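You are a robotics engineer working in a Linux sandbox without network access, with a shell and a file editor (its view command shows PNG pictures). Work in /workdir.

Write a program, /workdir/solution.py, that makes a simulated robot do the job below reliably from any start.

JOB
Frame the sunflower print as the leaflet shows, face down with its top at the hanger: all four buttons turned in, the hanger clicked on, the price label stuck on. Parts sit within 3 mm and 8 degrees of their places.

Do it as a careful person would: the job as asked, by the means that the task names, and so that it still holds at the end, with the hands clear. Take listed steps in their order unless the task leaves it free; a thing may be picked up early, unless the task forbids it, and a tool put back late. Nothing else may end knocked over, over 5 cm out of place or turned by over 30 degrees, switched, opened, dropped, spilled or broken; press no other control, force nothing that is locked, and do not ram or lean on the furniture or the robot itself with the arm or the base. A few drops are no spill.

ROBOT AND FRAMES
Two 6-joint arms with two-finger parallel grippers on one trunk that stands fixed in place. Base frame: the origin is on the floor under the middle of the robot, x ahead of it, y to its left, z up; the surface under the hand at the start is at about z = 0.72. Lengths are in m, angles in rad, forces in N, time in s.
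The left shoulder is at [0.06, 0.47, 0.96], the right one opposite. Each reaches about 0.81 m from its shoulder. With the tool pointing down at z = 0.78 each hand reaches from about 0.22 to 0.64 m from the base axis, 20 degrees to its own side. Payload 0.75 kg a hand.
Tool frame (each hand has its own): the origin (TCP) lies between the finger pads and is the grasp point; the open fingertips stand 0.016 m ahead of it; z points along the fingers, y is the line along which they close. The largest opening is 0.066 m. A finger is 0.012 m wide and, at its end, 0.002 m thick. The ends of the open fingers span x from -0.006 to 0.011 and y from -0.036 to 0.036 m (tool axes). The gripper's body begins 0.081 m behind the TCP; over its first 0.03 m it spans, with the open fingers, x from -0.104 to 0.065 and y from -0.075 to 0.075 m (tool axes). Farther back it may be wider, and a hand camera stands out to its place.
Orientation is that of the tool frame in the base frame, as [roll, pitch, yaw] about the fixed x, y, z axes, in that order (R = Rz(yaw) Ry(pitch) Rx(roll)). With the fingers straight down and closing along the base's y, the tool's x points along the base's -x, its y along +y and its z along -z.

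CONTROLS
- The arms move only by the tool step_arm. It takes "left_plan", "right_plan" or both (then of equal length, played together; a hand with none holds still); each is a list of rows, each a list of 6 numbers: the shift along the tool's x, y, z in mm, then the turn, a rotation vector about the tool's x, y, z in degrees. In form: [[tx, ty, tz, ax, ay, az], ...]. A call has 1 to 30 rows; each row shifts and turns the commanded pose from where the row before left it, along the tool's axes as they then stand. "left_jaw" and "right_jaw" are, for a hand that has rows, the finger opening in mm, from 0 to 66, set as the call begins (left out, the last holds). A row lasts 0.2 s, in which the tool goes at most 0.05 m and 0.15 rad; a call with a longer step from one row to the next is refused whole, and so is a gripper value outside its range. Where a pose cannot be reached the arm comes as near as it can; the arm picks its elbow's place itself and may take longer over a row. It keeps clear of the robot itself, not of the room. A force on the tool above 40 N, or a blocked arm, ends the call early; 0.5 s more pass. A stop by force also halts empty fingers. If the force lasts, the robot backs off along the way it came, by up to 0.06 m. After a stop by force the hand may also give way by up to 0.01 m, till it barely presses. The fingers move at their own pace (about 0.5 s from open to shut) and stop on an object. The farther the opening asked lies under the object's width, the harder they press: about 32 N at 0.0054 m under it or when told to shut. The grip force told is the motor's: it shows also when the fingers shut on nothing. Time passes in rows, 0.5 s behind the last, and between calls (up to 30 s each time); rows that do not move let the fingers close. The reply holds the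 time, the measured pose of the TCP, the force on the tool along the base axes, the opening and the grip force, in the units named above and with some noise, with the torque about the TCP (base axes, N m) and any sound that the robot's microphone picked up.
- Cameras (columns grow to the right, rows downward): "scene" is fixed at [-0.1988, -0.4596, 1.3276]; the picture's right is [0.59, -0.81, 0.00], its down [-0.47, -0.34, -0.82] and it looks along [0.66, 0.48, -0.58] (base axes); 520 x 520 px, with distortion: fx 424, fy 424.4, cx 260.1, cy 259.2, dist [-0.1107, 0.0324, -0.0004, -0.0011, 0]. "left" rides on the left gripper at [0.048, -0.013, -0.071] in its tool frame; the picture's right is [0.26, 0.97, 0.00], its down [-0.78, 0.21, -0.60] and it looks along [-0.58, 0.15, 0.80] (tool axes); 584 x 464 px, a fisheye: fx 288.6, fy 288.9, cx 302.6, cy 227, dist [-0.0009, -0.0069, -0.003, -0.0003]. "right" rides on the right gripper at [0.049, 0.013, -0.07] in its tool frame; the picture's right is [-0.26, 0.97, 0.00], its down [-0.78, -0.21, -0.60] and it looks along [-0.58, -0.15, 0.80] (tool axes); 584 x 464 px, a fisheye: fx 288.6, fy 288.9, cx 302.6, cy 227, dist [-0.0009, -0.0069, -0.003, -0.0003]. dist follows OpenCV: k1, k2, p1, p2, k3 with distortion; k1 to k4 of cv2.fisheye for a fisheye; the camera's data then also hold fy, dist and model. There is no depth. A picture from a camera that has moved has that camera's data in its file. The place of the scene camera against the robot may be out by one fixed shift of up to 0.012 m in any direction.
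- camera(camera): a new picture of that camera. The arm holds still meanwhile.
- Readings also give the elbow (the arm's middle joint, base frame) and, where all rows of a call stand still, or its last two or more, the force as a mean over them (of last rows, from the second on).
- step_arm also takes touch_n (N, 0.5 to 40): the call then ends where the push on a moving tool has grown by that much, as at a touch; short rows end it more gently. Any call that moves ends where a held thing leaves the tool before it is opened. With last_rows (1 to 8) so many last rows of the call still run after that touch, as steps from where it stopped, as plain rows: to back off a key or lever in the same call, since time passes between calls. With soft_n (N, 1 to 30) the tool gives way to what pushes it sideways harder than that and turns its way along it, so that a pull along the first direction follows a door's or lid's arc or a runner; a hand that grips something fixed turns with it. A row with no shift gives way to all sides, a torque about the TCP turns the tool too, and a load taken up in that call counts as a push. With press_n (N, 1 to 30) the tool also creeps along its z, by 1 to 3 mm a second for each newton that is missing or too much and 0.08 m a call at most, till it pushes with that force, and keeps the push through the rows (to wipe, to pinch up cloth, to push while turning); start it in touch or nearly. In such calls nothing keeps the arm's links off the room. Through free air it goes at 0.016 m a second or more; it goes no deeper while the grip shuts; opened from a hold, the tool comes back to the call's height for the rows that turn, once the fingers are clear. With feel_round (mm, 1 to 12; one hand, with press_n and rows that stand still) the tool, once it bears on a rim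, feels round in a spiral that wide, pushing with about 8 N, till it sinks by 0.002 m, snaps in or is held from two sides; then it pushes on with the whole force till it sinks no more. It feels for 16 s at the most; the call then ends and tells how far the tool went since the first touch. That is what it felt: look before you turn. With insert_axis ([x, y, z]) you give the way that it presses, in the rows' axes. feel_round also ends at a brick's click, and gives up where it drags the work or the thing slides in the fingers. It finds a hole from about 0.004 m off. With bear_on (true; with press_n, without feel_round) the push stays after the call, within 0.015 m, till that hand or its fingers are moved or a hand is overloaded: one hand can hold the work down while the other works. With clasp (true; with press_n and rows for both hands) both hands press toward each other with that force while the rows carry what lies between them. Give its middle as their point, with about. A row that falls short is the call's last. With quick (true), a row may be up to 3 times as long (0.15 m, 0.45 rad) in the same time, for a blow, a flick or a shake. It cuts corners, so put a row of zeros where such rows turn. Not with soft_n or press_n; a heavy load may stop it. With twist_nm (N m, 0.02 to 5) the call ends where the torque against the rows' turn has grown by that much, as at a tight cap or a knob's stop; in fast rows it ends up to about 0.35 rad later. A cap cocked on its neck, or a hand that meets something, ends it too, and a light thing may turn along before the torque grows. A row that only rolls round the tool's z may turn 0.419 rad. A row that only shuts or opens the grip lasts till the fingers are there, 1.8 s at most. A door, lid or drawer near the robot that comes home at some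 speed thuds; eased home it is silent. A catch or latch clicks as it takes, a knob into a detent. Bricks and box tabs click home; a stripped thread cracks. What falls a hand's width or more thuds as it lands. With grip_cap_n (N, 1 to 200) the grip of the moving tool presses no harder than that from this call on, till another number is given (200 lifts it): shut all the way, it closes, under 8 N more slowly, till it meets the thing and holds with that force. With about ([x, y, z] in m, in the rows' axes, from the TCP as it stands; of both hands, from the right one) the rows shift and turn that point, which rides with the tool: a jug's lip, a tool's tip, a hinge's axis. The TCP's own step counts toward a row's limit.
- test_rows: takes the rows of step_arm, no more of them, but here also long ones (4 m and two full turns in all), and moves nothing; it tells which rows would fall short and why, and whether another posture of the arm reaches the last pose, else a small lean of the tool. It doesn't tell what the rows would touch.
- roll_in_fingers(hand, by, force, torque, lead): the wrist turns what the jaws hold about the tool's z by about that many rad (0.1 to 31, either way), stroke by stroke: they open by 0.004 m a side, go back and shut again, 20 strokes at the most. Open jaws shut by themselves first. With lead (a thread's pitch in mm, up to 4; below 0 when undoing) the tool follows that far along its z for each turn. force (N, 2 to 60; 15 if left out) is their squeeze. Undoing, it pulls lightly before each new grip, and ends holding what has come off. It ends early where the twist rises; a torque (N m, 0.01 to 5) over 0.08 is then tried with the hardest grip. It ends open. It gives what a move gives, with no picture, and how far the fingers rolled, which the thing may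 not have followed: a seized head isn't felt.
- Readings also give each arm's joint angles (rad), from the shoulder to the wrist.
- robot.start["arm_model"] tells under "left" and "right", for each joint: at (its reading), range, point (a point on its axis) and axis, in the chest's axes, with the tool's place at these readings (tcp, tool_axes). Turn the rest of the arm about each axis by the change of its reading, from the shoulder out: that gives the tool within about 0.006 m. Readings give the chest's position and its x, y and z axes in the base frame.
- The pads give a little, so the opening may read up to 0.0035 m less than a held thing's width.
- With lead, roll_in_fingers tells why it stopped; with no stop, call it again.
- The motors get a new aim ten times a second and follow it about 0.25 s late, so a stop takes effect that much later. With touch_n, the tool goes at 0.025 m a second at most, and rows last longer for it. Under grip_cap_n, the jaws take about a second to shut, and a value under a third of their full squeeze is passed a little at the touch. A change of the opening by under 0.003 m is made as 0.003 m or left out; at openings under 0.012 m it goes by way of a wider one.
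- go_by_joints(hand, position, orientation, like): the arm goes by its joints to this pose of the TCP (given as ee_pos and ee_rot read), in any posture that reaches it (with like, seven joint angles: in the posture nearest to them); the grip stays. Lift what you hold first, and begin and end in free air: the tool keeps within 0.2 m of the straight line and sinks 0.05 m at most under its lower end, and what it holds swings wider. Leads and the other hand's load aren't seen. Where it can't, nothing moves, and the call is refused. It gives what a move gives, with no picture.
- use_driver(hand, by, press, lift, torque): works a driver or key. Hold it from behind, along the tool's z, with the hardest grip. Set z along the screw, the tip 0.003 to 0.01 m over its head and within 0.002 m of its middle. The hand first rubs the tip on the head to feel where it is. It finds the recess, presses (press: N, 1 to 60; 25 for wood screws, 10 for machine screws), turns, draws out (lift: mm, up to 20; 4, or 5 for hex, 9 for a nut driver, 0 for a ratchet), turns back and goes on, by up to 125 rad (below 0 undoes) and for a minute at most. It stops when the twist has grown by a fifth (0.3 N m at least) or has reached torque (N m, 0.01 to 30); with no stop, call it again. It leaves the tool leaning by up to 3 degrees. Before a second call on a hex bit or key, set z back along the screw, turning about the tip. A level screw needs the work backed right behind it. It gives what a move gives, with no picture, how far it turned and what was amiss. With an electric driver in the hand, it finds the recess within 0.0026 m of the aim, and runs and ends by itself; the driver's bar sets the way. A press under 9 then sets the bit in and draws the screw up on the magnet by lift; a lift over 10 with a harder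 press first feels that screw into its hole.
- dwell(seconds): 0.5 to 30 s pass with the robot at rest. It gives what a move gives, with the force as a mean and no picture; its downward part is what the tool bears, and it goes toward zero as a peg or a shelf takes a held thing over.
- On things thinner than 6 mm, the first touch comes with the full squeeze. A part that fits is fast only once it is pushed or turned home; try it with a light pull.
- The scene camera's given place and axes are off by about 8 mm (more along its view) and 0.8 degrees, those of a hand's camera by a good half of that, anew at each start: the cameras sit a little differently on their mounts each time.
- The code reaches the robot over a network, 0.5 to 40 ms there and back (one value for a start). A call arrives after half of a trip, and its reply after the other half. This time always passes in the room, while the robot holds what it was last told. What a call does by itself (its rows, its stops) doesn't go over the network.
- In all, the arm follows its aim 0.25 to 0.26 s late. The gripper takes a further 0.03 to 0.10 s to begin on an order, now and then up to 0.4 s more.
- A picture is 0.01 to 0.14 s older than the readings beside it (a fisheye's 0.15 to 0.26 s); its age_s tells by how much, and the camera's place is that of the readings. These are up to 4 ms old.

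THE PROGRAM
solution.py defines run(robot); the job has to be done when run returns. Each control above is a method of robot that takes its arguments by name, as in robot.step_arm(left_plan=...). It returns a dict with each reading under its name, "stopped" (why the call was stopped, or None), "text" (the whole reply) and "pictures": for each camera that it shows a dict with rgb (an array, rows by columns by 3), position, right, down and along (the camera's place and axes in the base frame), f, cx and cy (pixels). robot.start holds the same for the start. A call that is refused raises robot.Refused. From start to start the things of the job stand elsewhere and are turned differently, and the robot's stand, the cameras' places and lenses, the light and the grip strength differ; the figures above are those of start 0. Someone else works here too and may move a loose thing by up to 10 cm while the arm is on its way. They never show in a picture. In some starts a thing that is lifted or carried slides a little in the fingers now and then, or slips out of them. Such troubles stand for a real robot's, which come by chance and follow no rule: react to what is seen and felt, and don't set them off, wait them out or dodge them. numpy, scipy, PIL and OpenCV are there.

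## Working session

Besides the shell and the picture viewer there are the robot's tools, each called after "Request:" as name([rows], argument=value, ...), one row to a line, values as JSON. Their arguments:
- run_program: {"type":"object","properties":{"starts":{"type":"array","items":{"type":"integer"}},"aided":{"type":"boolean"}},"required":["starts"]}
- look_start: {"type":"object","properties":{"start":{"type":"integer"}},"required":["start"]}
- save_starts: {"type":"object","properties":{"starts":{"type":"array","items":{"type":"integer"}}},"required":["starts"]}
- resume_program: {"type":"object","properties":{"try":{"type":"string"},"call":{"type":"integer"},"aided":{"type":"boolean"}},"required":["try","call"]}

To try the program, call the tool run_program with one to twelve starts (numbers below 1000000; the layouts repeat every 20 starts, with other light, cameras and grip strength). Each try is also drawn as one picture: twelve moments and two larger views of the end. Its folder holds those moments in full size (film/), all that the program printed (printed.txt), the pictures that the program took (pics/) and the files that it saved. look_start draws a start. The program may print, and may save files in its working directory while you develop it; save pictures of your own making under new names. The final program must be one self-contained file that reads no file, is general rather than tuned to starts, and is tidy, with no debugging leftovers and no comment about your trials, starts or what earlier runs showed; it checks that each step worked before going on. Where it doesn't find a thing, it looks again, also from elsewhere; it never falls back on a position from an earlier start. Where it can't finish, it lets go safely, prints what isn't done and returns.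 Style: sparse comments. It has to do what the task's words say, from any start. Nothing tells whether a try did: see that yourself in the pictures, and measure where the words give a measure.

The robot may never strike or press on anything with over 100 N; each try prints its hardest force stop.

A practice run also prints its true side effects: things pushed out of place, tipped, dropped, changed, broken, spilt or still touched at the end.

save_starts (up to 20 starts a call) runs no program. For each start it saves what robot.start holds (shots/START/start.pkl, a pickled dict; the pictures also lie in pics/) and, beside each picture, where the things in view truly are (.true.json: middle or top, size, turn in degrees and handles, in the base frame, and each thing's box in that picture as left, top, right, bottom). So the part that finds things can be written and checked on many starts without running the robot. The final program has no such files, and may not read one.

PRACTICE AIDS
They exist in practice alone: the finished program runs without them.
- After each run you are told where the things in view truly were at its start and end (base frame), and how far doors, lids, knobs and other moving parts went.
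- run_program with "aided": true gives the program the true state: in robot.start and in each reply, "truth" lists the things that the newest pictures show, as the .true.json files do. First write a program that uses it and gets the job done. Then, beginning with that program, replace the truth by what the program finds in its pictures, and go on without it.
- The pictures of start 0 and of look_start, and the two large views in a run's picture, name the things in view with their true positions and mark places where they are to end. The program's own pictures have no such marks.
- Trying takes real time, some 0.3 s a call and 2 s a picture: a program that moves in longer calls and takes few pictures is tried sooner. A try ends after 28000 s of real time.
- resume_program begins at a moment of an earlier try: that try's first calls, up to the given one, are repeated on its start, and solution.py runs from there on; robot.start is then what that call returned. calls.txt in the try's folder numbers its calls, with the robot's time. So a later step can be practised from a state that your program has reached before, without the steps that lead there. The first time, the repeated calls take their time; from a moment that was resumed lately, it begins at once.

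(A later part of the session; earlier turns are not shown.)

```bash
cd /workdir && ls && wc -l src/*.py && cat build.sh from.sh ed.py n.sh
```

```text
__pycache__
build.sh
dev
devlib.py
ed.py
err13.pkl
fake.py
from.sh
kept.py
kl.py
lib.py
n.sh
notes.sh
pics
runs
shots
sim.py
solution.py
src
src_v1
src_v2
src_v3
start0
strip.py
t1.py
t10.py
t11.py
t12.py
t13.py
t14.py
t15.py
t16.py
t17.py
t18.py
t19.py
t2.py
t20.py
t21.py
t22.py
t23.py
t24.py
t25.py
t26.py
t27.py
t28.py
t29.py
t3.py
t30.py
t31.py
t32.py
t33.py
t34.py
t35.py
t36.py
t37.py
t38.py
t39.py
t4.py
t40.py
t41.py
t42.py
t43.py
t44.py
t45.py
t46.py
t47.py
t5.py
t6.py
t7.py
t8.py
t9.py
tile.py
truth.py
v
  134 src/a_geom.py
  341 src/b_arm.py
  264 src/c_vision.py
  275 src/d_things.py
  252 src/e_job.py
  300 src/f_sheets.py
   55 src/g_buttons.py
  177 src/h_hanger.py
  151 src/i_label.py
   85 src/z_run.py
 2034 total
#!/bin/bash
# build.sh [experiment]
cd /workdir
if [ -n "$1" ]; then cat src/[a-z]*.py dev/dbg.py dev/$1.py > solution.py; else python strip.py; fi
python -m py_compile solution.py
#!/bin/bash
# from.sh run checkpoint first last
cd /workdir
./build.sh from
echo "RUN, CP, FIRST, LAST = '$1', '$2', $3, $4" >> solution.py
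grep "dumped $2\$" runs/$1/notes.txt
def sub(path, a, b, n=1):
    path = '/workdir/src/' + path
    s = open(path).read()
    assert s.count(a) >= 1, (path, a)
    if n == 1: assert s.count(a) == 1, (path, a, s.count(a))
    open(path, 'w').write(s.replace(a, b))
#!/bin/bash
# n.sh run pattern width tail
for R in $(ls -d /workdir/runs/$1 /workdir/runs/${1}_start* 2>/dev/null); do echo "== ${R##*/}"; grep -E "$2" $R/notes.txt | sed "s/'centre': //; s/'foot_top_z': //; s/np.float64//g; s/  */ /g" | cut -c1-${3:-190} | tail -${4:-400}; done
```

```bash
cd /workdir && cat src/a_geom.py src/b_arm.py
```

```text
"""Frame the sunflower print with two arms, guided by the cameras on their hands."""
import itertools
from contextlib import suppress

import cv2
import numpy as np
from scipy.sparse.csgraph import dijkstra
from scipy.spatial import cKDTree
from scipy.spatial.transform import Rotation

MM = 0.001
DEG = np.pi / 180
TABLE = 0.72
X, Y, Z = np.eye(3)


class Trouble(Exception):
    """A step did not go as it should."""


# ---------------------------------------------------------------- geometry

def length(v):
    return np.linalg.norm(v, axis=-1)


def unit(v):
    v = np.asarray(v, float)
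    return v / (length(v)[..., None] + 1e-12)


def pose(R=np.eye(3), p=(0, 0, 0)):
    T = np.eye(4)
    T[:3, :3], T[:3, 3] = R, p
    return T


def shift(x=0.0, y=0.0, z=0.0):
    return pose(p=(x, y, z))


def turn(vector):
    return pose(Rotation.from_rotvec(vector).as_matrix())


def flat(x, y, yaw, z=TABLE):
    return shift(x, y, z) @ turn(Z * yaw)


def yaw_of(T):
    return np.arctan2(T[1, 0], T[0, 0])


def wrap(angle):
    return (angle + np.pi) % (2 * np.pi) - np.pi


def facing(z, y, p=(0, 0, 0)):
    z = unit(z)
    x = unit(np.cross(y, z))
    return pose(np.c_[x, np.cross(z, x), z], p)


def heading(azimuth, elevation):
    return np.array([np.cos(azimuth) * np.cos(elevation), np.sin(azimuth) * np.cos(elevation), np.sin(elevation)])


def inv(T):
    return pose(T[:3, :3].T, -T[:3, :3].T @ T[:3, 3])


def apply(T, P):
    return np.asarray(P, float) @ T[:3, :3].T + T[:3, 3]


def nudge(T, step):
    return T @ shift(*step[:3]) @ turn(step[3:])


def change(A, B):
    D = inv(A) @ B
    return np.r_[D[:3, 3], Rotation.from_matrix(D[:3, :3]).as_rotvec()]


def between(poses, step):
    """Poses at even steps along straight lines through the given ones."""
    way = []
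    for a, b in zip(poses, poses[1:]):
        whole = change(a, b)
        n = int(max(length(whole[:3]), 0.15 * length(whole[3:])) / step) + 1
        way += [nudge(a, whole * (k + 1) / n) for k in range(n)]
    return way


def about(point, vector):
    return shift(*point) @ turn(vector) @ shift(*-np.asarray(point))


def adjoint(T):
    R = T[:3, :3]
    return np.block([[R, np.cross(T[:3, 3], R.T).T], [np.zeros((3, 3)), R]])


def spin(axis, angle):
    i, j = (axis + 1) % 3, (axis + 2) % 3
    R = np.zeros(np.shape(angle) + (3, 3))
    R[..., axis, axis] = 1
    R[..., i, i] = R[..., j, j] = np.cos(angle)
    R[..., j, i], R[..., i, j] = np.sin(angle), -np.sin(angle)
    return R


def slab(near, far):
    """Corners of a solid between two sections (z, x0, x1, y0, y1) given in mm."""
    return MM * np.array([[[(x, y, s[0]) for y in s[3:5]] for x in s[1:3]] for s in (near, far)])


def block(x0, x1, y0, y1, z0, z1):
    return slab((z0, x0, x1, y0, y1), (z1, x0, x1, y0, y1))


def skin(solid, step):
    """Points spread over the surface of a solid."""
    counts = [int(np.ceil(length(np.diff(solid, axis=k)).max() / step)) + 1 for k in range(3)]
    weights = [np.linspace((1, 0), (0, 1), n) for n in counts]
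    points = np.einsum('ia,jb,kc,abcx->ijkx', *weights, solid)
    outer = np.ones(counts, bool)
    outer[1:-1, 1:-1, 1:-1] = False
    return points[outer]


def outside(solid, P):
    """How far points lie outside an upright block."""
    return np.maximum(solid[0, 0, 0] - P, P - solid[1, 1, 1]).max(-1)


# ---------------------------------------------------------------- the arms

UPPER, CRANK, FORE, HAND = np.hypot(0.3, 0.06), np.arctan2(0.06, 0.3), 0.3, 0.2
LOWEST = np.array([-2.0, -1.7, 0.6, -2.98, 0.25, -2.98])
HIGHEST = np.array([2.0, 1.15, 2.95, 2.98, 2.12, 2.98])
EFFORT = np.array([1.0, 1.0, 1.0, 0.5, 0.5, 0.3])
PULSE_GAIN = np.array([0.4, 0.8, 0.5, 0.35, 0.35, 0.35])
PULSE_FLOOR = np.array([1.2, 1.3, 1.5, 0.4, 0.4, 0.4])
STIFFNESS = np.array([200.0, 200.0, 250.0, 45.0, 60.0, 10.0])
OPEN = 66 * MM
TIP = MM * np.array([4.0, 0.0, 16.0])

FINGER = [(16, -1.5, 9.5, 0, 2), (-26, -17, 17, 3, 20), (-55, -26, 33, 6, 31), (-81, -26, 33, 6, 42)]
PALM = [block(-32, 32, -75, 75, -115, -81), block(-104, 0, -28, 28, -150, -81),
        block(0, 66, -38, 38, -140, -72), block(-35, 35, -40, 40, -215, -115)]
FOREARM = block(-32, 32, -42, 42, -30, 300)
BLINKERS = [block(-26, 12, 31, 75, -40, 17), block(-26, 12, -75, -31, -40, 17)]
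PEDESTAL = block(-75, 75, -75, 75, -240, 40)
DECK = block(-400, 182, -700, 700, 600, 842)


def hand_solids(gap):
    finger = [slab(a, b) + Y * gap / 2 for a, b in zip(FINGER, FINGER[1:])]
    return finger + [part * (1, -1, 1) for part in finger] + PALM


def lowest(T):
    """Midway between the fingertips' corners that lie lowest in this pose."""
    return TIP - X * 5.5 * MM * np.clip(20 * T[2, 0], -1, 1)


def links(shoulder, q):
    """Place and axes of forearm and hand, for one set of joint angles or for many."""
    q = np.moveaxis(np.asarray(q), -1, 0)
    base = spin(2, q[0])
    elbow = shoulder + UPPER * (base @ spin(1, q[1] + CRANK))[..., 2]
    fore = base @ spin(1, q[1] + q[2])
    hand = fore @ spin(2, q[3]) @ spin(1, q[4]) @ spin(2, q[5])
    return fore, elbow, hand, elbow + FORE * fore[..., 2] + HAND * hand[..., 2]


def forward(shoulder, q):
    return pose(*links(shoulder, q)[2:])


def backward(shoulder, T):
    w = T[:3, 3] - HAND * T[:3, 2] - shoulder
    bend = np.arccos(np.clip((w @ w - UPPER ** 2 - FORE ** 2) / (2 * UPPER * FORE), -1, 1))
    lean = np.arctan2(np.hypot(w[0], w[1]), w[2]) - np.arctan2(FORE * np.sin(bend), UPPER + FORE * np.cos(bend))
    swing = np.arctan2(w[1], w[0])
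    M = (spin(2, swing) @ spin(1, lean + bend)).T @ T[:3, :3]
    return np.array([swing, lean - CRANK, bend + CRANK, np.arctan2(M[1, 2], M[0, 2]),
                     np.arccos(np.clip(M[2, 2], -1, 1)), np.arctan2(M[2, 1], -M[2, 0])])


def leeway(q):
    return np.minimum(q - LOWEST, HIGHEST - q).min(-1)


def passable(path):
    """Whether the joints can go on from the first of these angles through the others."""
    return leeway(np.array(path[1:])).min() > -0.07 and np.abs(np.diff(path, axis=0)).max() < 0.6


class Arm:
    """One arm. Poses are those of the real fingers: the readings corrected by what the camera has shown."""

    def __init__(self, robot, side, things):
        self.robot, self.side, self.things = robot, side, things
        self.sign = 1 if side == 'left' else -1
        self.shoulder = np.array([0.06, 0.47 * self.sign, 0.96])
        self.bias, self.floor = np.zeros(6), np.zeros((2, 6))
        self.other = self.load = self.source = None
        self.casts, self.level = [], 188.0
        self.jaw, self.snapped = OPEN, False
        self.read(robot.start)
        self.lens = inv(self.told) @ camera_pose(robot.start['pictures'][side])
        self.aim = self.told
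        self.forget()

    def forget(self):
        """Drop the calibration."""
        self.offset, self.fingers, self.mount, self.outline = np.zeros(6), np.eye(4), self.lens, None

    def read(self, reply):
        side = self.side
        self.told = pose(Rotation.from_euler('xyz', reply[side + '_ee_rot']).as_matrix(), reply[side + '_ee_pos'])
        self.raw = backward(self.shoulder, self.told)
        self.gap = reply[side + '_finger_gap']

    @property
    def q(self):
        return self.raw + self.offset

    @property
    def pose(self):
        return self.at(self.q)

    def at(self, q):
        return forward(self.shoulder, q) @ self.fingers

    def joints(self, T):
        return backward(self.shoulder, T @ inv(self.fingers))

    def solids(self):
        fore, elbow = links(self.shoulder, self.q)[:2]
        return [apply(self.pose, part) for part in hand_solids(self.gap)] + [apply(pose(fore, elbow), FOREARM)]

    def hull(self):
        return cKDTree(np.concatenate([skin(part, 0.025) for part in self.solids()]))

    def clearance(self, Q, skip=(), jaw=None, alone=False):
        """Least distance of arm and load from the room and the other arm, for each set of joint angles."""
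        fore, elbow, hand, tcp = links(self.shoulder, np.atleast_2d(Q))
        local = [skin(part, 0.025) for part in hand_solids(self.jaw if jaw is None else jaw)]
        thing, grip = self.load or (None, None)
        if thing:
            local += [apply(grip, skin(part, 0.025)) for part in thing.solids]
        local = apply(self.fingers, np.concatenate(local))
        P = np.concatenate([local @ hand.transpose(0, 2, 1) + tcp[:, None],
                            skin(FOREARM, 0.05) @ fore.transpose(0, 2, 1) + elbow[:, None]], 1).astype(np.float32)
        room = P[..., 2].min(1) - TABLE
        blocks = [(t.pose, part) for t in self.things if t.known and t is not thing and t not in skip
                  for part in t.bulk]
        blocks += [(pose(p=arm.shoulder), PEDESTAL) for arm in (self, self.other)] + [(shift(), DECK)]
        for T, part in blocks:
            room = np.minimum(room, outside(part, apply(inv(T), P)).min(1))
        if alone:
            return room
        return np.minimum(room, self.other.hull().query(P, distance_upper_bound=0.08)[0].min(1) - 0.015)

    def sync(self):
        """Make the commanded pose a known one."""
        for x, z in ((0, 0), (10, 10), (-10, 10), (20, 30)):
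            T = shift(x * MM, 0, z * MM) @ forward(self.shoulder, self.raw - self.drag(self.q)[0])
            try:
                self.hear(self.robot.go_by_joints(hand=self.side, position=T[:3, 3].tolist(),
                                                  orientation=Rotation.from_matrix(T[:3, :3]).as_euler('xyz').tolist()))
            except self.robot.Refused:
                continue
            self.aim = T
            return
        raise Trouble('the %s arm is stuck' % self.side)

    def hear(self, reply):
        self.read(reply)
        self.other.read(reply)
        if any(line.startswith('heard') and 'snap' in line for line in reply['text'].splitlines()):
            self.snapped = self.other.snapped = True

    def play(self, aims, jaw=None):
        """Send joint aims as rows. Tells whether all of them ran."""
        self.jaw = self.jaw if jaw is None else jaw
        rows, poses = [], [self.aim]
        for q in aims:
            last = poses[-1]
            whole = change(last, forward(self.shoulder, q - self.offset))
            parts = int(max(length(whole[:3]) / 0.048, length(whole[3:]) / 0.145)) + 1
            poses += [nudge(last, whole * (k + 1) / parts) for k in range(parts)]
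        for a, b in zip(poses, poses[1:]):
            rows.append((change(a, b) / np.repeat([MM, DEG], 3)).tolist())
        for k in range(0, len(rows), 30):
            try:
                reply = self.robot.step_arm(**{self.side + '_plan': rows[k:k + 30], self.side + '_jaw': self.jaw / MM})
            except self.robot.Refused as refusal:
                raise Trouble('the %s arm refused a move: %s' % (self.side, refusal)) from refusal
            self.hear(reply)
            self.aim = poses[min(k + 30, len(rows))]
            if reply['stopped'] or 'out of reach' in reply['text']:
                self.sync()
                return False
        return True

    def drag(self, q):
        """How far the joints sag past their aims at these angles, and how far friction holds them back."""
        fore, _, hand, tcp = links(np.zeros(3), q)
        reach, lever = length((tcp - 0.1 * hand[:, 2])[:2]), np.cross(hand[:, 2], -Z)
        sag = [-1.4, 60 * reach - 2, 3, 10 * lever @ fore[:, 2], 6 * lever @ fore @ spin(2, q[3])[:, 1], 0]
        return MM * np.array(sag) + self.bias, MM * np.array([2.5, 7 + 28 * reach, 6.8, 1.8, 3.3, 2.5])

    def follow(self, path, jaw=None, free=True):
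        """Run through joint angles, each aim led by the friction that the joint has to overcome.
        Moves through free air also refine the estimate of the sag."""
        path = np.array([self.q] + list(path))
        ahead = path[np.minimum(np.arange(1, len(path)) + 1, len(path) - 1)]
        behind = path[np.maximum(np.arange(1, len(path)) - 3, 0)]
        lead = np.tanh((ahead - behind) / (3 * MM))
        sag, friction = np.moveaxis([self.drag(q) for q in path[1:]], 1, 0)
        aims = path[1:] - sag + friction * lead
        done = self.play(list(aims) + [aims[-1], path[-1] - sag[-1]], jaw)
        if done and free:
            self.bias += 0.4 * np.clip(self.q - path[-1], -0.012, 0.012) * np.abs(lead[-1])
        return done

    def line(self, goal, step=0.01, jaw=None, free=True):
        return self.through(between([self.pose, goal], step), jaw, free)

    def through(self, poses, jaw=None, free=True):
        path = [self.joints(T) for T in poses]
        if not passable([self.q, *path]):
            raise Trouble('the %s arm cannot follow that line' % self.side)
        return self.follow(path, jaw, free)

    def jacobian(self, point=TIP):
        q = self.q
        return np.array([apply(self.at(q + 1e-4 * e), point) - apply(self.at(q), point) for e in np.eye(6)]).T / 1e-4

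    def strain(self, force):
        """How far the joints' aims must lie past their angles for the fingertips to push with that force."""
        give = force @ self.jacobian() / STIFFNESS
        return give + np.clip(give, -self.drag(self.q)[1], self.drag(self.q)[1])

    def press(self, forces):
        """Push down where the fingertips rest, harder and harder until something snaps."""
        rest = self.q - self.drag(self.q)[0]
        for force in forces:
            if not self.play([rest + self.strain(-Z * force)] * 5) or self.snapped:
                break
        self.play([rest] * 2)

    def grip(self, jaw, rows=3):
        self.play([self.q - self.drag(self.q)[0]] * rows, jaw)

    def settle(self, goal, point=TIP, within=0.5 * MM, tries=8):
        """Work a point of the hand onto its place by short pulses, which move a sticking joint a little."""
        for _ in range(tries):
            q, miss = self.q, apply(goal, point) - apply(self.pose, point)
            wrist = (self.joints(goal) - q)[3:]
            wrist[np.abs(wrist) < 6 * MM] = 0
            if length(miss) < within and not wrist.any():
                break
            J = self.jacobian(point)
            want = np.r_[np.linalg.solve(J[:, :3], miss - J[:, 3:] @ wrist), wrist]
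            step = np.clip(want, -0.02, 0.02) * (np.abs(want) * length(J.T) > within / 2.5)
            step[3:] = np.clip(wrist, -0.02, 0.02)
            way, (sag, friction) = ((step > 0).astype(int), np.arange(6)), self.drag(q)
            pulse = np.sign(step) * np.maximum(PULSE_FLOOR * friction + self.floor[way], 0) + step / PULSE_GAIN
            if not self.play([q - sag + pulse, q - sag + step]):
                break
            short = np.abs(step) - (self.q - q) * np.sign(step)
            self.floor[way] = np.clip(self.floor[way] + np.clip(0.5 * short / PULSE_GAIN, -0.004, 0.004), -0.012, 0.012)

    def route(self, goal, margin, skip=()):
        """Corners of a free way in joint space, from a roadmap whose edges are checked on demand."""
        ends = np.array([self.q, goal])
        slack = np.maximum(margin - self.clearance(ends, skip) + 2 * MM, 0)

        def free(a, b):
            Q = np.linspace(a, b, int(length((b - a) * EFFORT) / 0.03) + 3)
            near = np.exp(-length((Q[:, None] - ends) * EFFORT) / 0.15) @ slack
            return (self.clearance(Q, skip) > margin - near).all()

        if free(*ends):
            return ends
        random = np.random.default_rng(0)
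        for spread in (0.25, 0.5, 0.9):
            mix = random.uniform(size=(150, 1))
            nodes = mix * ends[0] + (1 - mix) * ends[1] + random.normal(size=(150, 6)) * spread
            nodes = nodes[leeway(nodes) > 0]
            nodes = np.r_[ends, nodes[self.clearance(nodes, skip) > margin + 0.01]]
            cost = length((nodes[:, None] - nodes) * EFFORT) + 0.1
            cost[0, 1] = cost[1, 0] = np.inf
            sound = set()
            for _ in range(120):
                far, before = dijkstra(cost, indices=1, return_predecessors=True)
                if np.isinf(far[0]):
                    break
                way = [0]
                while way[-1] != 1:
                    way.append(before[way[-1]])
                for a, b in zip(way, way[1:]):
                    if (a, b) not in sound and not free(nodes[a], nodes[b]):
                        cost[a, b] = cost[b, a] = np.inf
                        break
                    sound.add((a, b))
                else:
                    return nodes[way]
        raise Trouble('no free way for the %s arm' % self.side)

    def travel(self, goal, jaw=None, margin=0.02, skip=()):
        self.jaw = self.jaw if jaw is None else jaw
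        if leeway(goal) < -0.05:
            raise Trouble('the %s arm cannot reach that far' % self.side)
        for _ in range(2):
            corners = self.route(goal, margin, skip)
            path, pace = [], 0.07 if self.load else 0.1
            for a, b in zip(corners, corners[1:]):
                n = int(length((b - a) * np.maximum(EFFORT, 0.8)) / pace * 1.25) + 2
                s = np.arange(1, n + 1) / n
                path += list(a + (s - 0.1 * np.sin(2 * np.pi * s))[:, None] * (b - a))
            if self.follow(path) or np.abs(self.q - goal).max() < 0.06:
                return
        raise Trouble('the %s arm was stopped on its way' % self.side)

    def park(self):
        home = self.joints(facing(-Z, Y, (0.3, 0.38 * self.sign, 0.99)))
        if np.abs(self.q - home).max() > 0.1:
            self.travel(home)

    def ease(self, poses, skip=(), jaw=None, margin=0.008):
        """How comfortably the arm passes through these poses; below zero if it cannot."""
        Q = np.array([self.joints(T) for T in poses])
        spare = leeway(Q).min()
        if spare < 0 or np.abs(np.diff(Q, axis=0)).max(initial=0) > 1.5:
            return -1.0
        room = self.clearance(Q, skip, jaw, alone=True).min() - margin
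        return min(spare, 0.5) + 15 * min(room, 0.02) if room > 0 else room

    def look(self):
        return View(self, self.robot.camera(camera=self.side)['pictures'][self.side])

    def vantage(self, points, azimuth, elevation, distance, roll=None, skip=(), margin=0.02):
        """Joint angles from which the camera has a free view of some points, as nearly from that direction as can be."""
        camera = inv(self.fingers) @ self.mount
        sight = inv(facing(SIGHT, Y, camera[:3, 3]))
        points = np.atleast_2d(points)
        middle, wanted, now = points.mean(0), heading(azimuth, elevation), self.q
        rival, options = self.other.hull(), []
        for da, de, far in itertools.product((0, -20, 20, -45, 45, -80, 80), (0, -12, 12, -25), (1, 1.25, 1.6)):
            way = heading(azimuth + da * DEG, elevation + de * DEG)
            eye = middle + way * distance * far
            if rival.query(np.linspace(eye, middle + 0.04 * way, 12))[0].min() < 0.02:
                continue
            for angle in np.arange(0, 360, 30) * DEG:
                T = facing(-way, heading(angle, 0), eye) @ sight
                q = self.joints(T)
                if leeway(q) > 0:
                    rays = unit(apply(inv(T @ camera), points))
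                    hidden = shadowed(apply(inv(T), points), camera[:3, 3], BLINKERS)
                    hidden |= (rays[:, 2] < 0.6) | (np.abs(rays[:, 1]) > 0.65)
                    cost = 2.5 * length(way - wanted) + 1.5 * (far - 1) + 3 * max(0.25 - leeway(q), 0) + 4 * hidden.mean()
                    cost += 0.15 * length((q - now) * EFFORT) + (0 if roll is None else 0.3 * abs(q[5] - roll))
                    options.append((cost, q))
        Q = np.array([q for _, q in sorted(options, key=lambda option: option[0])])
        for k in range(0, len(Q), 40):
            free = self.clearance(Q[k:k + 40], skip) > margin
            if free.any():
                return Q[k + free.argmax()]
        raise Trouble('the %s camera finds no place to look from' % self.side)
```

```bash
cd /workdir && cat src/c_vision.py src/d_things.py
```

```text
# ---------------------------------------------------------------- seeing

WOOD = np.array([225.0, 188.0, 120.0])
SIGHT = unit((-0.24, 0.0, 1.0))
FINGER_LINES = MM * np.array([[(8.9, 0.01, 16.2), (-1.1, -0.21, 15.75)], [(-0.77, -0.35, 17.7), (-23.0, 5.83, -43.3)],
                              [(16.64, 20.18, -26.3), (7.74, 1.19, 17.7)]])


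def camera_pose(picture):
    u, _, v = np.linalg.svd(np.c_[picture['right'], picture['down'], picture['along']])
    return pose(u @ v, picture['position'])


def sample(image, uv):
    flat_uv = uv.reshape(-1, uv.shape[-2], 2).astype(np.float32)
    out = cv2.remap(image, flat_uv, None, cv2.INTER_LINEAR, borderMode=cv2.BORDER_REPLICATE)
    return out.reshape(uv.shape[:-1] + image.shape[2:])


def ramp(value, low, high):
    return np.clip((value - low) / (high - low), 0, 1)


def strung(a, b, step=3 * MM, trim=0.04):
    """Points along an edge, and its direction at each."""
    s = np.linspace(trim, 1 - trim, max(int(length(b - a) / step), 3))[:, None]
    return a + s * (b - a), np.tile(unit(b - a), (len(s), 1))


def shadowed(P, eye, solids):
    """Which points are hidden from the eye by upright blocks."""
    low, high = (np.array([part[k, k, k] for part in solids]) for k in (0, 1))
    ray = np.where(np.abs(eye - P) < 1e-9, 1e-9, eye - P)[:, None]
    a, b = (low + 2e-4 - P[:, None]) / ray, (high - 2e-4 - P[:, None]) / ray
    enter, leave = np.minimum(a, b).max(2), np.maximum(a, b).min(2)
    return ((leave > np.maximum(enter, 0)) & (enter < 1)).any(1)


class View:
    """A picture from a hand's fisheye camera, with its colours set by those of the table."""

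    def __init__(self, arm, picture):
        self.arm = arm
        self.focal = np.array([picture['f'], picture.get('fy', picture['f'])])
        self.centre = np.array([picture['cx'], picture['cy']])
        self.bend = np.r_[picture['dist'][3::-1], 1.0]
        self.raw = backward(arm.shoulder, camera_pose(picture) @ inv(arm.lens))
        self.gap = arm.gap
        self.rival = arm.other.solids()
        self.rgb = np.asarray(picture['rgb'], np.float32)
        self.place()
        self.balance()

    def balance(self):
        """The colour cast is learnt from the camera's first pictures; the brightness is set anew for each."""
        arm, smooth = self.arm, cv2.GaussianBlur(self.rgb, (0, 0), 2)[self.free] + 1
        r, g, b = np.log(smooth / np.median(arm.casts or [WOOD], axis=0)).T
        slack, burnt = 1 if arm.casts else 2.2, smooth[:, 0] > 248
        wood = (np.abs(b - g) < 0.16 * slack) & ((np.abs(r - g) < 0.07 * slack) | burnt) & (smooth[:, 1] > 110)
        if (wood & ~burnt).sum() > 15000 and len(arm.casts) < 7:
            colour = np.median(smooth[wood & ~burnt], axis=0)
            arm.casts.append(colour / colour[1])
        if wood.sum() > 4000:
            arm.level = np.median(smooth[wood, 1])
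        cast = np.median(arm.casts or [WOOD], axis=0)
        self.rgb *= np.float32(WOOD / cast * cast[1] / arm.level)

    def place(self):
        arm = self.arm
        q = self.raw + arm.offset
        self.pose = forward(arm.shoulder, q) @ arm.mount
        rows, columns = self.rgb.shape[:2]
        mask = np.zeros((rows, columns), np.uint8)
        cv2.circle(mask, (columns // 2, rows // 2), columns // 2, 1, -1)
        mask[:4] = mask[-4:] = mask[:, :4] = mask[:, -4:] = 0
        own = [apply(arm.at(q), part) for part in hand_solids(self.gap)[:6]]
        for part in own + self.rival:
            P = apply(inv(self.pose), skin(part, 0.01))
            P = P[P[:, 2] > 0.2 * length(P)]
            if len(P) > 3:
                cv2.fillConvexPoly(mask, cv2.convexHull(self.pixels(P).round().astype(np.int32)), 0)
        self.free = cv2.erode(mask, np.ones((5, 5), np.uint8)) > 0

    def colours(self):
        """Brightness relative to the table, and the logarithms of red and blue over green."""
        r, g, b = np.moveaxis(cv2.GaussianBlur(self.rgb, (0, 0), 1) + 4, -1, 0)
        return g / WOOD[1], np.log(r / g), np.log(b / g)

    def pixels(self, P):
        side = np.hypot(P[..., 0], P[..., 1]) + 1e-12
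        angle = np.arctan2(side, P[..., 2])
        radius = angle * np.polyval(self.bend, np.minimum(angle ** 2, 2.5))
        return P[..., :2] * (radius / side)[..., None] * self.focal + self.centre

    def project(self, P):
        return self.pixels(apply(inv(self.pose), P))

    def sees(self, uv):
        return sample(self.free.astype(np.float32), uv) > 0.99

    def crossings(self, image, P, D, sign, reach):
        """Find the edges near the camera-frame points P, running along D, that brighten to the side given by sign."""
        uv = self.pixels(P)
        along = unit(self.pixels(P + D * MM) - uv)
        across = along[:, ::-1] * (1, -1)
        s = np.arange(-reach - 1.5, reach + 1.6, 0.5)
        line = uv[:, None] + s[:, None] * across[:, None]
        profile = sum(sample(image, line + k * along[:, None]) for k in (-1.2, 0, 1.2)) / 3
        rise = (profile[:, 4:] - profile[:, :-4]) * sign[:, None]
        peak = (rise[:, 1:-1] >= rise[:, :-2]) & (rise[:, 1:-1] > rise[:, 2:])
        worth = peak * np.sqrt(np.maximum(rise[:, 1:-1], 0)) * (1 - 0.4 * (s[3:-3] / reach) ** 2)
        row, k = np.arange(len(uv)), worth.argmax(1)
        a, b, c = rise[row, k], rise[row, k + 1], rise[row, k + 2]
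        at = s[k + 3] + 0.25 * np.clip((a - c) / np.minimum(a - 2 * b + c, -1e-6), -1, 1)
        return uv, across, at, b * (worth[row, k] > 0)

    def equations(self, image, T, P, D, sign, reach, faint):
        """Normal equations for a step of the camera-frame pose T toward the edges seen, and the share that fits."""
        C = apply(T, P)
        uv, across, at, rise = self.crossings(image, C, D @ T[:3, :3].T, sign, reach)
        slope = np.stack([((self.pixels(C + 1e-5 * e) - uv) * across).sum(1) for e in T[:3, :3].T], 1) / 1e-5
        J = np.c_[slope, np.cross(P, slope)]
        weight = ramp(rise, faint, 4 * faint) / (1 + (at / max(reach / 4, 0.5)) ** 2)
        return J.T @ (J * weight[:, None]), J.T @ (at * weight), (rise > faint) & (np.abs(at) < 1)

    def clues(self, thing, reach, blockers=()):
        T = inv(self.pose) @ thing.pose
        eye = inv(T)[:3, 3]
        P, D, sign = thing.edges(eye)
        if not len(P):
            return np.zeros((6, 6)), np.zeros(6), np.zeros(0, bool)
        keep = ~shadowed(P, eye, thing.solids) & self.sees(self.pixels(apply(T, P)))
        for other in blockers:
            if other is not thing:
                B = inv(other.pose) @ thing.pose
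                keep &= ~shadowed(apply(B, P), apply(B, eye), other.solids)
        if keep.sum() < 6:
            return np.zeros((6, 6)), np.zeros(6), np.zeros(0, bool)
        image = self.rgb @ np.float32(thing.shade(eye))
        return self.equations(image, T, P[keep], D[keep], sign[keep], reach, thing.faint)


def fit(thing, views, spread, reaches=(6, 4, 3, 2, 2), blockers=()):
    """Move the thing's pose onto its edges in the views. Returns the share of them that are seen where they belong."""
    start, prior = thing.pose, np.diag(np.asarray(spread, float) ** -2)
    for reach in np.repeat(reaches, 2):
        A, b, hits = zip(*(view.clues(thing, reach, blockers) for view in views))
        thing.firmness = sum(A) + prior
        thing.pose = nudge(thing.pose, np.linalg.solve(thing.firmness, sum(b) - prior @ change(start, thing.pose)))
    hits = np.concatenate(hits)
    return hits.sum() / max(len(hits), thing.least)


def fit_together(things, spreads, own, other, reaches=(10, 6, 4, 3, 2, 1.5)):
    """Fit things in the views of both hands. The other hand's camera is placed by what it sees."""
    n, origin = len(things), things[0].pose
    starts, eye, drift = [thing.pose for thing in things], other.pose, np.zeros(6)
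    prior = np.diag(np.concatenate([*spreads, np.repeat([3 * MM, 0.01], 3)]) ** -2)
    for reach in np.repeat(reaches, 2):
        A, hits = prior.copy(), [[] for _ in things]
        b = -prior @ np.concatenate([change(T, thing.pose) for T, thing in zip(starts, things)] + [drift])
        for (k, thing), view in itertools.product(enumerate(things), (own, other)):
            J = np.eye(6, 6 * n + 6, 6 * k)
            J[:, -6:] = adjoint(inv(thing.pose) @ origin) * (view is other)
            firmness, pull, hit = view.clues(thing, reach, things)
            A, b = A + J.T @ firmness @ J, b + J.T @ pull
            hits[k].extend(hit)
        steps = np.linalg.solve(A, b).reshape(-1, 6)
        for thing, step in zip(things, steps):
            thing.pose = nudge(thing.pose, step)
        drift += steps[-1]
        other.pose = origin @ inv(nudge(origin, drift)) @ eye
    return [sum(hit) / max(len(hit), thing.least) for hit, thing in zip(hits, things)]


def search(thing, views, centre, radius, yaws, grid=3 * MM, seen=0.25):
    """Best place on the table for the thing's pattern of coloured marks, and how well it scores from 0 to 1."""
    P, weight = thing.marks()
    border = int(length(P[:, :2]).max() / grid) + 2
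    nx, ny = (2 * int(r / grid) + 1 for r in np.broadcast_to(radius, 2))
    xs, ys = (c + grid * (np.arange(n + 2 * border) - border - n // 2) for c, n in zip(centre, (nx, ny)))
    tints = [np.dstack([thing.tint(view.colours()) * view.free, view.free]).astype(np.float32) for view in views]
    layers = {}
    for z in set(P[:, 2]):
        plane = np.stack(np.broadcast_arrays(xs[:, None], ys, TABLE + z), -1)
        layers[z] = sum(sample(tint, view.project(plane)) for tint, view in zip(tints, views))
    best = (-1.0, None)
    for yaw in yaws:
        cells = np.rint(apply(turn(Z * yaw), P)[:, :2] / grid).astype(int) + border
        sums = np.zeros((2, nx, ny, 2), np.float32)
        for (i, j), z, w in zip(cells, P[:, 2], weight):
            sums[int(w < 0)] += abs(w) * layers[z][i:i + nx, j:j + ny]
        enough = seen * len(views) * np.array([weight[weight > 0].sum(), -weight[weight < 0].sum()])
        share = sums[..., 0] / np.maximum(sums[..., 1], enough[:, None, None])
        score = cv2.GaussianBlur(share[0] - share[1], (3, 3), 0)
        i, j = np.unravel_index(score.argmax(), score.shape)
        if score[i, j] > best[0]:
            best = (score[i, j], flat(xs[i + border], ys[j + border], yaw))
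    return best


def finger_mount(arm, views):
    """Where the camera sits relative to the fingers, from their outline in the mean of several pictures."""
    view = views[-1]
    image = 16 * np.sqrt(np.mean([v.rgb.mean(2) for v in views], axis=0))
    lines = [strung(*((line + Y * view.gap / 2) * (1, s, 1)), step=1.5 * MM) + (-s,)
             for s in (1, -1) for line in FINGER_LINES]
    P, D = (np.concatenate([line[k] for line in lines]) for k in (0, 1))
    sign = np.concatenate([[line[2]] * len(line[0]) for line in lines])
    start = inv(shift(-2 * MM, 0, 2 * MM) @ arm.lens)
    steps = MM * np.array(list(itertools.product(np.arange(-10.5, 11, 1.5), range(-11, 12), np.arange(-10.5, 11, 1.5))))
    C = apply(start, P[::3] + steps[:, None])
    uv = view.pixels(C)
    across = unit(view.pixels(C + D[::3] @ start[:3, :3].T * MM) - uv)[..., ::-1] * (1, -1) * sign[::3, None]
    smooth = cv2.GaussianBlur(image, (0, 0), 1.5)
    contrast = np.sqrt(np.maximum(sample(smooth, uv + 2.5 * across) - sample(smooth, uv - 2.5 * across), 0))
    T = start @ shift(*steps[contrast.mean(1).argmax()])
    prior = np.diag(np.repeat([5 * MM, 0.1 * DEG], 3) ** -2)
    for reach in (6, 6, 4, 3, 2, 2):
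        A, b, hits = view.equations(image, T, P, D, sign, reach, 6)
        T = nudge(T, np.linalg.solve(A + prior, b - prior @ change(start, T)))
    note('fingers', hits.mean(), change(arm.lens, inv(T)) / MM)
    if hits.mean() < 0.4:
        raise Trouble('the %s camera does not make out its fingers' % arm.side)
    return inv(T)


def calibrate(arms, sightings, frame):
    """Set the joint offsets, camera mounts and the frame's place that best explain the sightings of the frame.
    Returns the largest error left, in standard deviations."""
    spread = np.r_[np.tile(np.repeat([0.02, 5 * MM], 6), 2), 0.1, 0.1, 0.3]
    slack = np.diag(np.repeat([0.4 * MM, 1.5 * MM], 3) ** 2)
    roots = [np.linalg.cholesky(np.linalg.inv(slack + np.linalg.inv(firmness))).T for *_, firmness in sightings]

    def unpack(x):
        return ({arm: (x[12 * k:12 * k + 6], nudge(arm.lens, x[12 * k + 6:12 * k + 12])) for k, arm in enumerate(arms)},
                flat(*frame.centre[:2] + x[24:26], yaw_of(frame.pose) + x[26]))

    def errors(x):
        model, place = unpack(x)
        out = [root @ change(seen, inv(forward(arm.shoulder, raw + model[arm][0]) @ model[arm][1]) @ place)
               for root, (arm, raw, seen, _) in zip(roots, sightings)]
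        for arm in arms:
            if arm.outline is not None:
                out.append(change(np.eye(4), model[arm][1] @ inv(arm.outline)) / np.repeat([1 * MM, 6 * MM], 3))
        return np.array(out)

    x = np.zeros(len(spread))
    for k in range(6):
        e = errors(x)
        J = np.stack([(errors(x + 1e-6 * d) - e) / 1e-6 for d in np.eye(len(x))], -1)
        weight = 1 / np.sqrt(1 + (length(e)[:, None] / 5) ** 2 * (k > 1))
        J, e = (J * weight[..., None]).reshape(-1, len(x)), (e * weight).ravel()
        x -= np.linalg.solve(J.T @ J + np.diag(spread ** -2), J.T @ e + x * spread ** -2)
    worst = length(errors(x)).max()
    note('calibrated', length(errors(x)).round(1))
    model, frame.pose = unpack(x)
    for arm in arms:
        arm.offset, arm.mount = model[arm]
        if arm.outline is not None:
            arm.fingers = arm.mount @ inv(arm.outline)
    return worst


# ---------------------------------------------------------------- the things

def corners(width, height, z, y=0.0):
    return MM * np.array([(sx * width / 2, y + sy * height / 2, z) for sx, sy in ((-1, -1), (1, -1), (1, 1), (-1, 1))])


def outline(points, step=3 * MM):
    """Points and directions round a polygon, which runs anticlockwise when seen from above."""
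    P, D = zip(*(strung(a, b, step) for a, b in zip(points, np.roll(points, -1, axis=0))))
    return np.concatenate(P), np.concatenate(D)


def ring(outer, inner, z0, z1):
    (W, H), (w, h) = np.array(outer) / 2, np.array(inner) / 2
    return [block(-W, -w, -H, H, z0, z1), block(w, W, -H, H, z0, z1),
            block(-W, W, -H, -h, z0, z1), block(-W, W, h, H, z0, z1)]


def pattern(inside, around):
    inside, around = np.concatenate(inside), np.concatenate(around)
    return np.r_[inside, around].round(4), np.r_[np.ones(len(inside)), -np.ones(len(around))]


class Thing:
    """Something on the table: its pose, the blocks it is made of, and how it shows in a picture."""
    contrast, faint, least = (-1 / 3,) * 3, 8, 40

    def __init__(self, name, solids, T=None):
        self.name, self.solids, self.bulk = name, solids, solids
        self.pose, self.known = T, T is not None

    @property
    def centre(self):
        return self.pose[:3, 3]

    def stand(self, T):
        self.pose, self.known = T, True

    def shade(self, eye):
        """Weights of red, green and blue that make it brighter than what is around it."""
        return self.contrast


class Frame(Thing):
    OUTER, REBATE, WINDOW, TOP, LIP = (150.9, 201.0), (103.3, 153.15), (92.0, 141.9), 16.0, 5.7
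    least = 300
    PLATE = corners(48.3, 14.25, 16.2, -91.6)

    def __init__(self):
        Thing.__init__(self, 'frame', ring(self.OUTER, self.REBATE, 0, self.TOP)
                       + ring(self.OUTER, self.WINDOW, 0, self.LIP))
        self.bulk = [block(-76, 76, -101, 101, 0, 28)]
        self.filled = []

    @property
    def floor(self):
        """Height of what lies in the rebate."""
        return self.LIP * MM + sum(sheet.thickness for sheet in self.filled)

    def edges(self, eye):
        rims = [(corners(*self.OUTER, self.TOP), 0.2, -1, 0, 1), (corners(*self.OUTER, 0), 0, 1, -2, 0),
                (self.PLATE, 0, -1, 0, -1)]
        rims.append((corners(*self.REBATE, self.TOP), 0.0, -1, -0.2 - 0.1 * len(self.filled), 1))
        if not self.filled:
            rims += [(corners(*self.WINDOW, self.LIP), 0.0, -1, -0.7, 1), (corners(*self.WINDOW, 0), 0, -1, 0, -1)]
        found = []
        for points, above, outer_sign, below, inner_sign in rims:
            P, D = outline(points)
            outward = (unit(eye - P) * np.cross(D, Z)).sum(1)
            sign = outer_sign * (outward > above) + inner_sign * (outward <= below)
            found.append(np.c_[P, D, sign][sign != 0])
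        found = np.concatenate(found)
        return found[:, :3], found[:, 3:6], found[:, 6]

    def tint(self, colours):
        bright, red, blue = colours
        return ramp(bright, 0.68, 0.55) * ramp(blue - red, -0.3, -0.15)

    def marks(self):
        rail = outline(corners(127, 177, self.TOP), 0.008)[0]
        plate = (np.abs(rail[:, 0]) < 0.024) & (rail[:, 1] < 0)
        return pattern([rail[~plate]], [rail[plate], rail[plate], outline(corners(180, 230, self.TOP), 0.016)[0],
                                        outline(corners(66, 116, self.TOP), 0.01)[0]])


class Button(Thing):
    """x from its rivet along its tab, which carries a fin."""
    contrast, faint, least = (0, 1, -1), 6, 20

    def __init__(self, side, x, y, parked):
        Thing.__init__(self, side + ' button', [block(5, 17, -1.5, 1.5, 1.5, 11)])
        self.seat = flat(x * MM, y * MM, parked * DEG, Frame.TOP * MM)

    def edges(self, eye):
        side = MM * np.array([(-3, -4.6, 1.5), (16, -3.8, 1.5)])
        rivet = MM * np.array([2.9 * heading(-angle, 0) + 2 * Z for angle in np.arange(0, 360, 45) * DEG])
        P, D = (np.concatenate(part) for part in zip(strung(*side, MM), strung(*side[::-1] * (1, -1, 1), MM), outline(rivet)))
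        return P, D, np.ones(len(P))


class Holder(Thing):
    """The block that a sheet stands in; when it is empty, its slot shows."""

    def __init__(self, name):
        Thing.__init__(self, 'holder of the ' + name, [block(-62, 62, -34, 34, 0, 22)])
        self.home = None

    def tint(self, colours):
        return ramp(colours[0] / cv2.morphologyEx(colours[0], cv2.MORPH_CLOSE, np.ones((11, 11))), 0.7, 0.4)

    def marks(self):
        slot = MM * np.array([(x, 0, 22) for x in range(-48, 49, 6)])
        return pattern([slot], [outline(corners(116, 14, 22), 0.008)[0]])


class Sheet(Thing):
    """Glass, mat, print or backing: x across, y toward the top, z out of the face."""
    SIZE = (102.0, 152.0)
    UPRIGHT = shift(z=82 * MM) @ turn(X * np.pi / 2)

    def __init__(self, name, thickness, contrast, tint, window=None):
        half = thickness / 2
        Thing.__init__(self, name, ring(self.SIZE, window, -half, half) if window else [block(-51, 51, -76, 76, -half, half)])
        self.thickness, self.contrast, self.tint, self.window = thickness * MM, contrast, tint, window
        self.holder, self.arm = Holder(name), None
        self.least, self.faint = 180 if window else 100, 5

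    def stand(self, T):
        self.pose, self.holder.pose = T @ self.UPRIGHT, T
        self.known = self.holder.known = True

    def edges(self, eye):
        P, D = outline(corners(*self.SIZE, 0))
        if self.window:
            inner = outline(corners(*self.window, 0)[::-1])
            P, D = np.r_[P, inner[0]], np.r_[D, inner[1]]
        beside = ((eye - P) * np.cross(D, Z)).sum(1) > 0
        up, clear = np.sign(eye[2]), np.abs(unit(eye - P)[:, 2]) > 0.3
        P = P + np.outer(np.where(beside, -up, up) * self.thickness / 2, Z)
        return P[clear], D[clear], np.full(clear.sum(), up)

    def marks(self):
        def standing(xs, zs):
            return MM * np.array([(x, 0, z) for x in xs for z in zs])
        heights = (45, 70, 95, 120, 150)
        inside = [standing((-43, 43), heights), standing((-22, 0, 22), (150,))]
        around = [standing((-60, 60), heights), standing((-40, -13, 13, 40), (168,))]
        (around if self.window else inside).append(standing((-22, 22), (45, 70, 95, 120)))
        return pattern(inside, around)


class Print(Sheet):
    """Its face shows a picture within a white border."""

    def shade(self, eye):
        return (-1, 1, 0) if eye[2] > 0 else self.contrast

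    def edges(self, eye):
        if eye[2] < 0:
            return Sheet.edges(self, eye)
        P, D = outline(corners(94, 144, 1))
        clear = unit(eye - P)[:, 2] > 0.3
        return P[clear], D[clear], np.ones(clear.sum())


def glass_tint(colours):
    bright, red, blue = colours
    return ramp(red + 0.4 * blue, -0.07, -0.12) * ramp(blue, -0.08, -0.16) * ramp(blue, -0.75, -0.6) * ramp(bright, 0.4, 0.5)


def mat_tint(colours):
    bright, red, blue = colours
    return ramp(bright, 0.55, 0.68) * ramp(abs(red + 0.02), 0.14, 0.08) * ramp(abs(blue + 0.05), 0.16, 0.1)


def print_tint(colours):
    bright, red, blue = colours
    return ramp(bright, 0.2, 0.4) * np.maximum(ramp(red, -0.15, -0.25) * ramp(blue, -0.15, -0.05), ramp(blue, -0.8, -1.0))


def backing_tint(colours):
    bright, red, blue = colours
    return ramp(bright, 0.72, 0.6) * ramp(red, 0.22, 0.29) * ramp(blue, -0.75, -0.6)


class Feeder(Thing):
    """The label's feeder; the label lies on it, with its lower end past the front."""
    HEIGHT = 75.0

    def __init__(self):
        Thing.__init__(self, 'label feeder', [block(-60, 60, -59, 59, 0, self.HEIGHT)])

    def tint(self, colours):
        bright, red, blue = colours
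        return ramp(bright, 0.6, 0.8) * ramp(blue, -0.22, -0.14)

    def marks(self):
        return pattern([outline(corners(40, 65, self.HEIGHT, -45), 0.008)[0]],
                       [outline(corners(62, 87, self.HEIGHT, -45), 0.008)[0]])


class Leaflet(Thing):
    def __init__(self):
        Thing.__init__(self, 'leaflet', [block(-210, 210, -97 + 0.5 * z, 97, 0, z + 34) for z in range(0, 265, 33)])

    def tint(self, colours):
        bright, red, blue = colours
        return ramp(bright, 0.6, 0.75) * ramp(abs(red - 0.04), 0.1, 0.06) * ramp(abs(blue + 0.13), 0.14, 0.08)

    def marks(self):
        def face(xs, zs):
            return MM * np.array([(x, 0.5 * z - 97, z) for x in xs for z in zs])
        across = np.linspace(-200, 200, 15)
        return pattern([face(across, (8, 60, 120)), face((-200, 200), (30, 90, 150))],
                       [face(across, (0,)) - 0.012 * Y, face((-224, 224), (8, 30, 60, 90, 120, 150))])


def brass(colours):
    bright, red, blue = colours
    return ramp(blue + 0.5 * red, -0.5, -0.72) * ramp(red, 0.0, 0.1)


class Hanger(Thing):
    """x along its plate, z from the pegs toward the bridge."""
    ON_SIDE = shift(z=5 * MM) @ turn(X * np.pi / 2)
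    contrast, faint, least = (0.45, 0, -1), 5, 40

    def __init__(self):
        Thing.__init__(self, 'picture hanger', [block(-20, 20, -5, 5, 0, 1.5), block(-11, 11, -5, 5, 9.5, 11),
                                                block(-11, -9, -5, 5, 0, 11), block(9, 11, -5, 5, 0, 11)])
        self.bulk, self.tint = [block(-20, 20, -5, 5, -6, 11)], brass

    def edges(self, eye):
        found = []
        for part, axis, i, j in itertools.product(self.solids, range(3), (0, 1), (0, 1)):
            a, b = np.moveaxis(part, axis, 2)[i, j]
            faces = np.delete([Z, X, Y], axis, 0) * [[2 * i - 1], [2 * j - 1]]
            if np.prod(faces @ (eye - a)) < 0 and length(b - a) > 3 * MM:
                P, D = strung(a, b, MM, 0.1)
                left = unit(np.cross(eye - P, D))
                sign = -np.sign(left @ faces.sum(0))
                beside = P - 0.6 * MM * left * sign[:, None]
                clear = ~shadowed(beside + 0.05 * unit(P - eye), eye, self.solids)
                found.append(np.c_[P, D, sign][clear])
        found = np.concatenate(found)
        return found[:, :3], found[:, 3:6], found[:, 6]

    def marks(self):
        plate = [(x, -0.7, z) for x in (-18, -14, -5, 5, 14, 18) for z in (4, 7)]
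        bridge = [(x, y, z) for x, y in ((-10, -6), (-9, -10), (0, -10), (9, -10), (10, -6)) for z in (4, 7)]
        beside = MM * np.array([(x, y, 5) for x in (-19, 19) for y in (-9, -12)])
        return pattern([MM * np.array(plate + bridge)], [outline(corners(60, 40, 5, -4), 0.008)[0], beside])


class Label(Thing):
    """x across, y toward its red heading, z out of its face. Its lower third, the tab, bends when it is held."""
    SIZE = (50.0, 75.0)
    ON_FEEDER = shift(0, -45 * MM, 75.3 * MM)
    CREASE, HEAD = -12.5 * MM * Y, 37.5 * MM * Y
    contrast, least, held = (0.3, 0, 0.7), 50, False

    def __init__(self):
        Thing.__init__(self, 'price label', [block(-25, 25, -37.5, 37.5, -0.2, -0.1)])

    def tab(self, bend):
        return about(self.CREASE, -X * bend)

    def edges(self, eye):
        band = strung(*MM * np.array([(25, 22.5, 0), (-25, 22.5, 0)]), 2 * MM)
        P, D = (np.concatenate(part) for part in zip(outline(corners(*self.SIZE, 0), 2 * MM), band))
        tab = P[:, 1] < self.CREASE[1] + 2 * MM
        clear = (unit(eye - P)[:, 2] > 0.3) & ~(tab & self.held)
        return P[clear], D[clear], np.ones(clear.sum())
```

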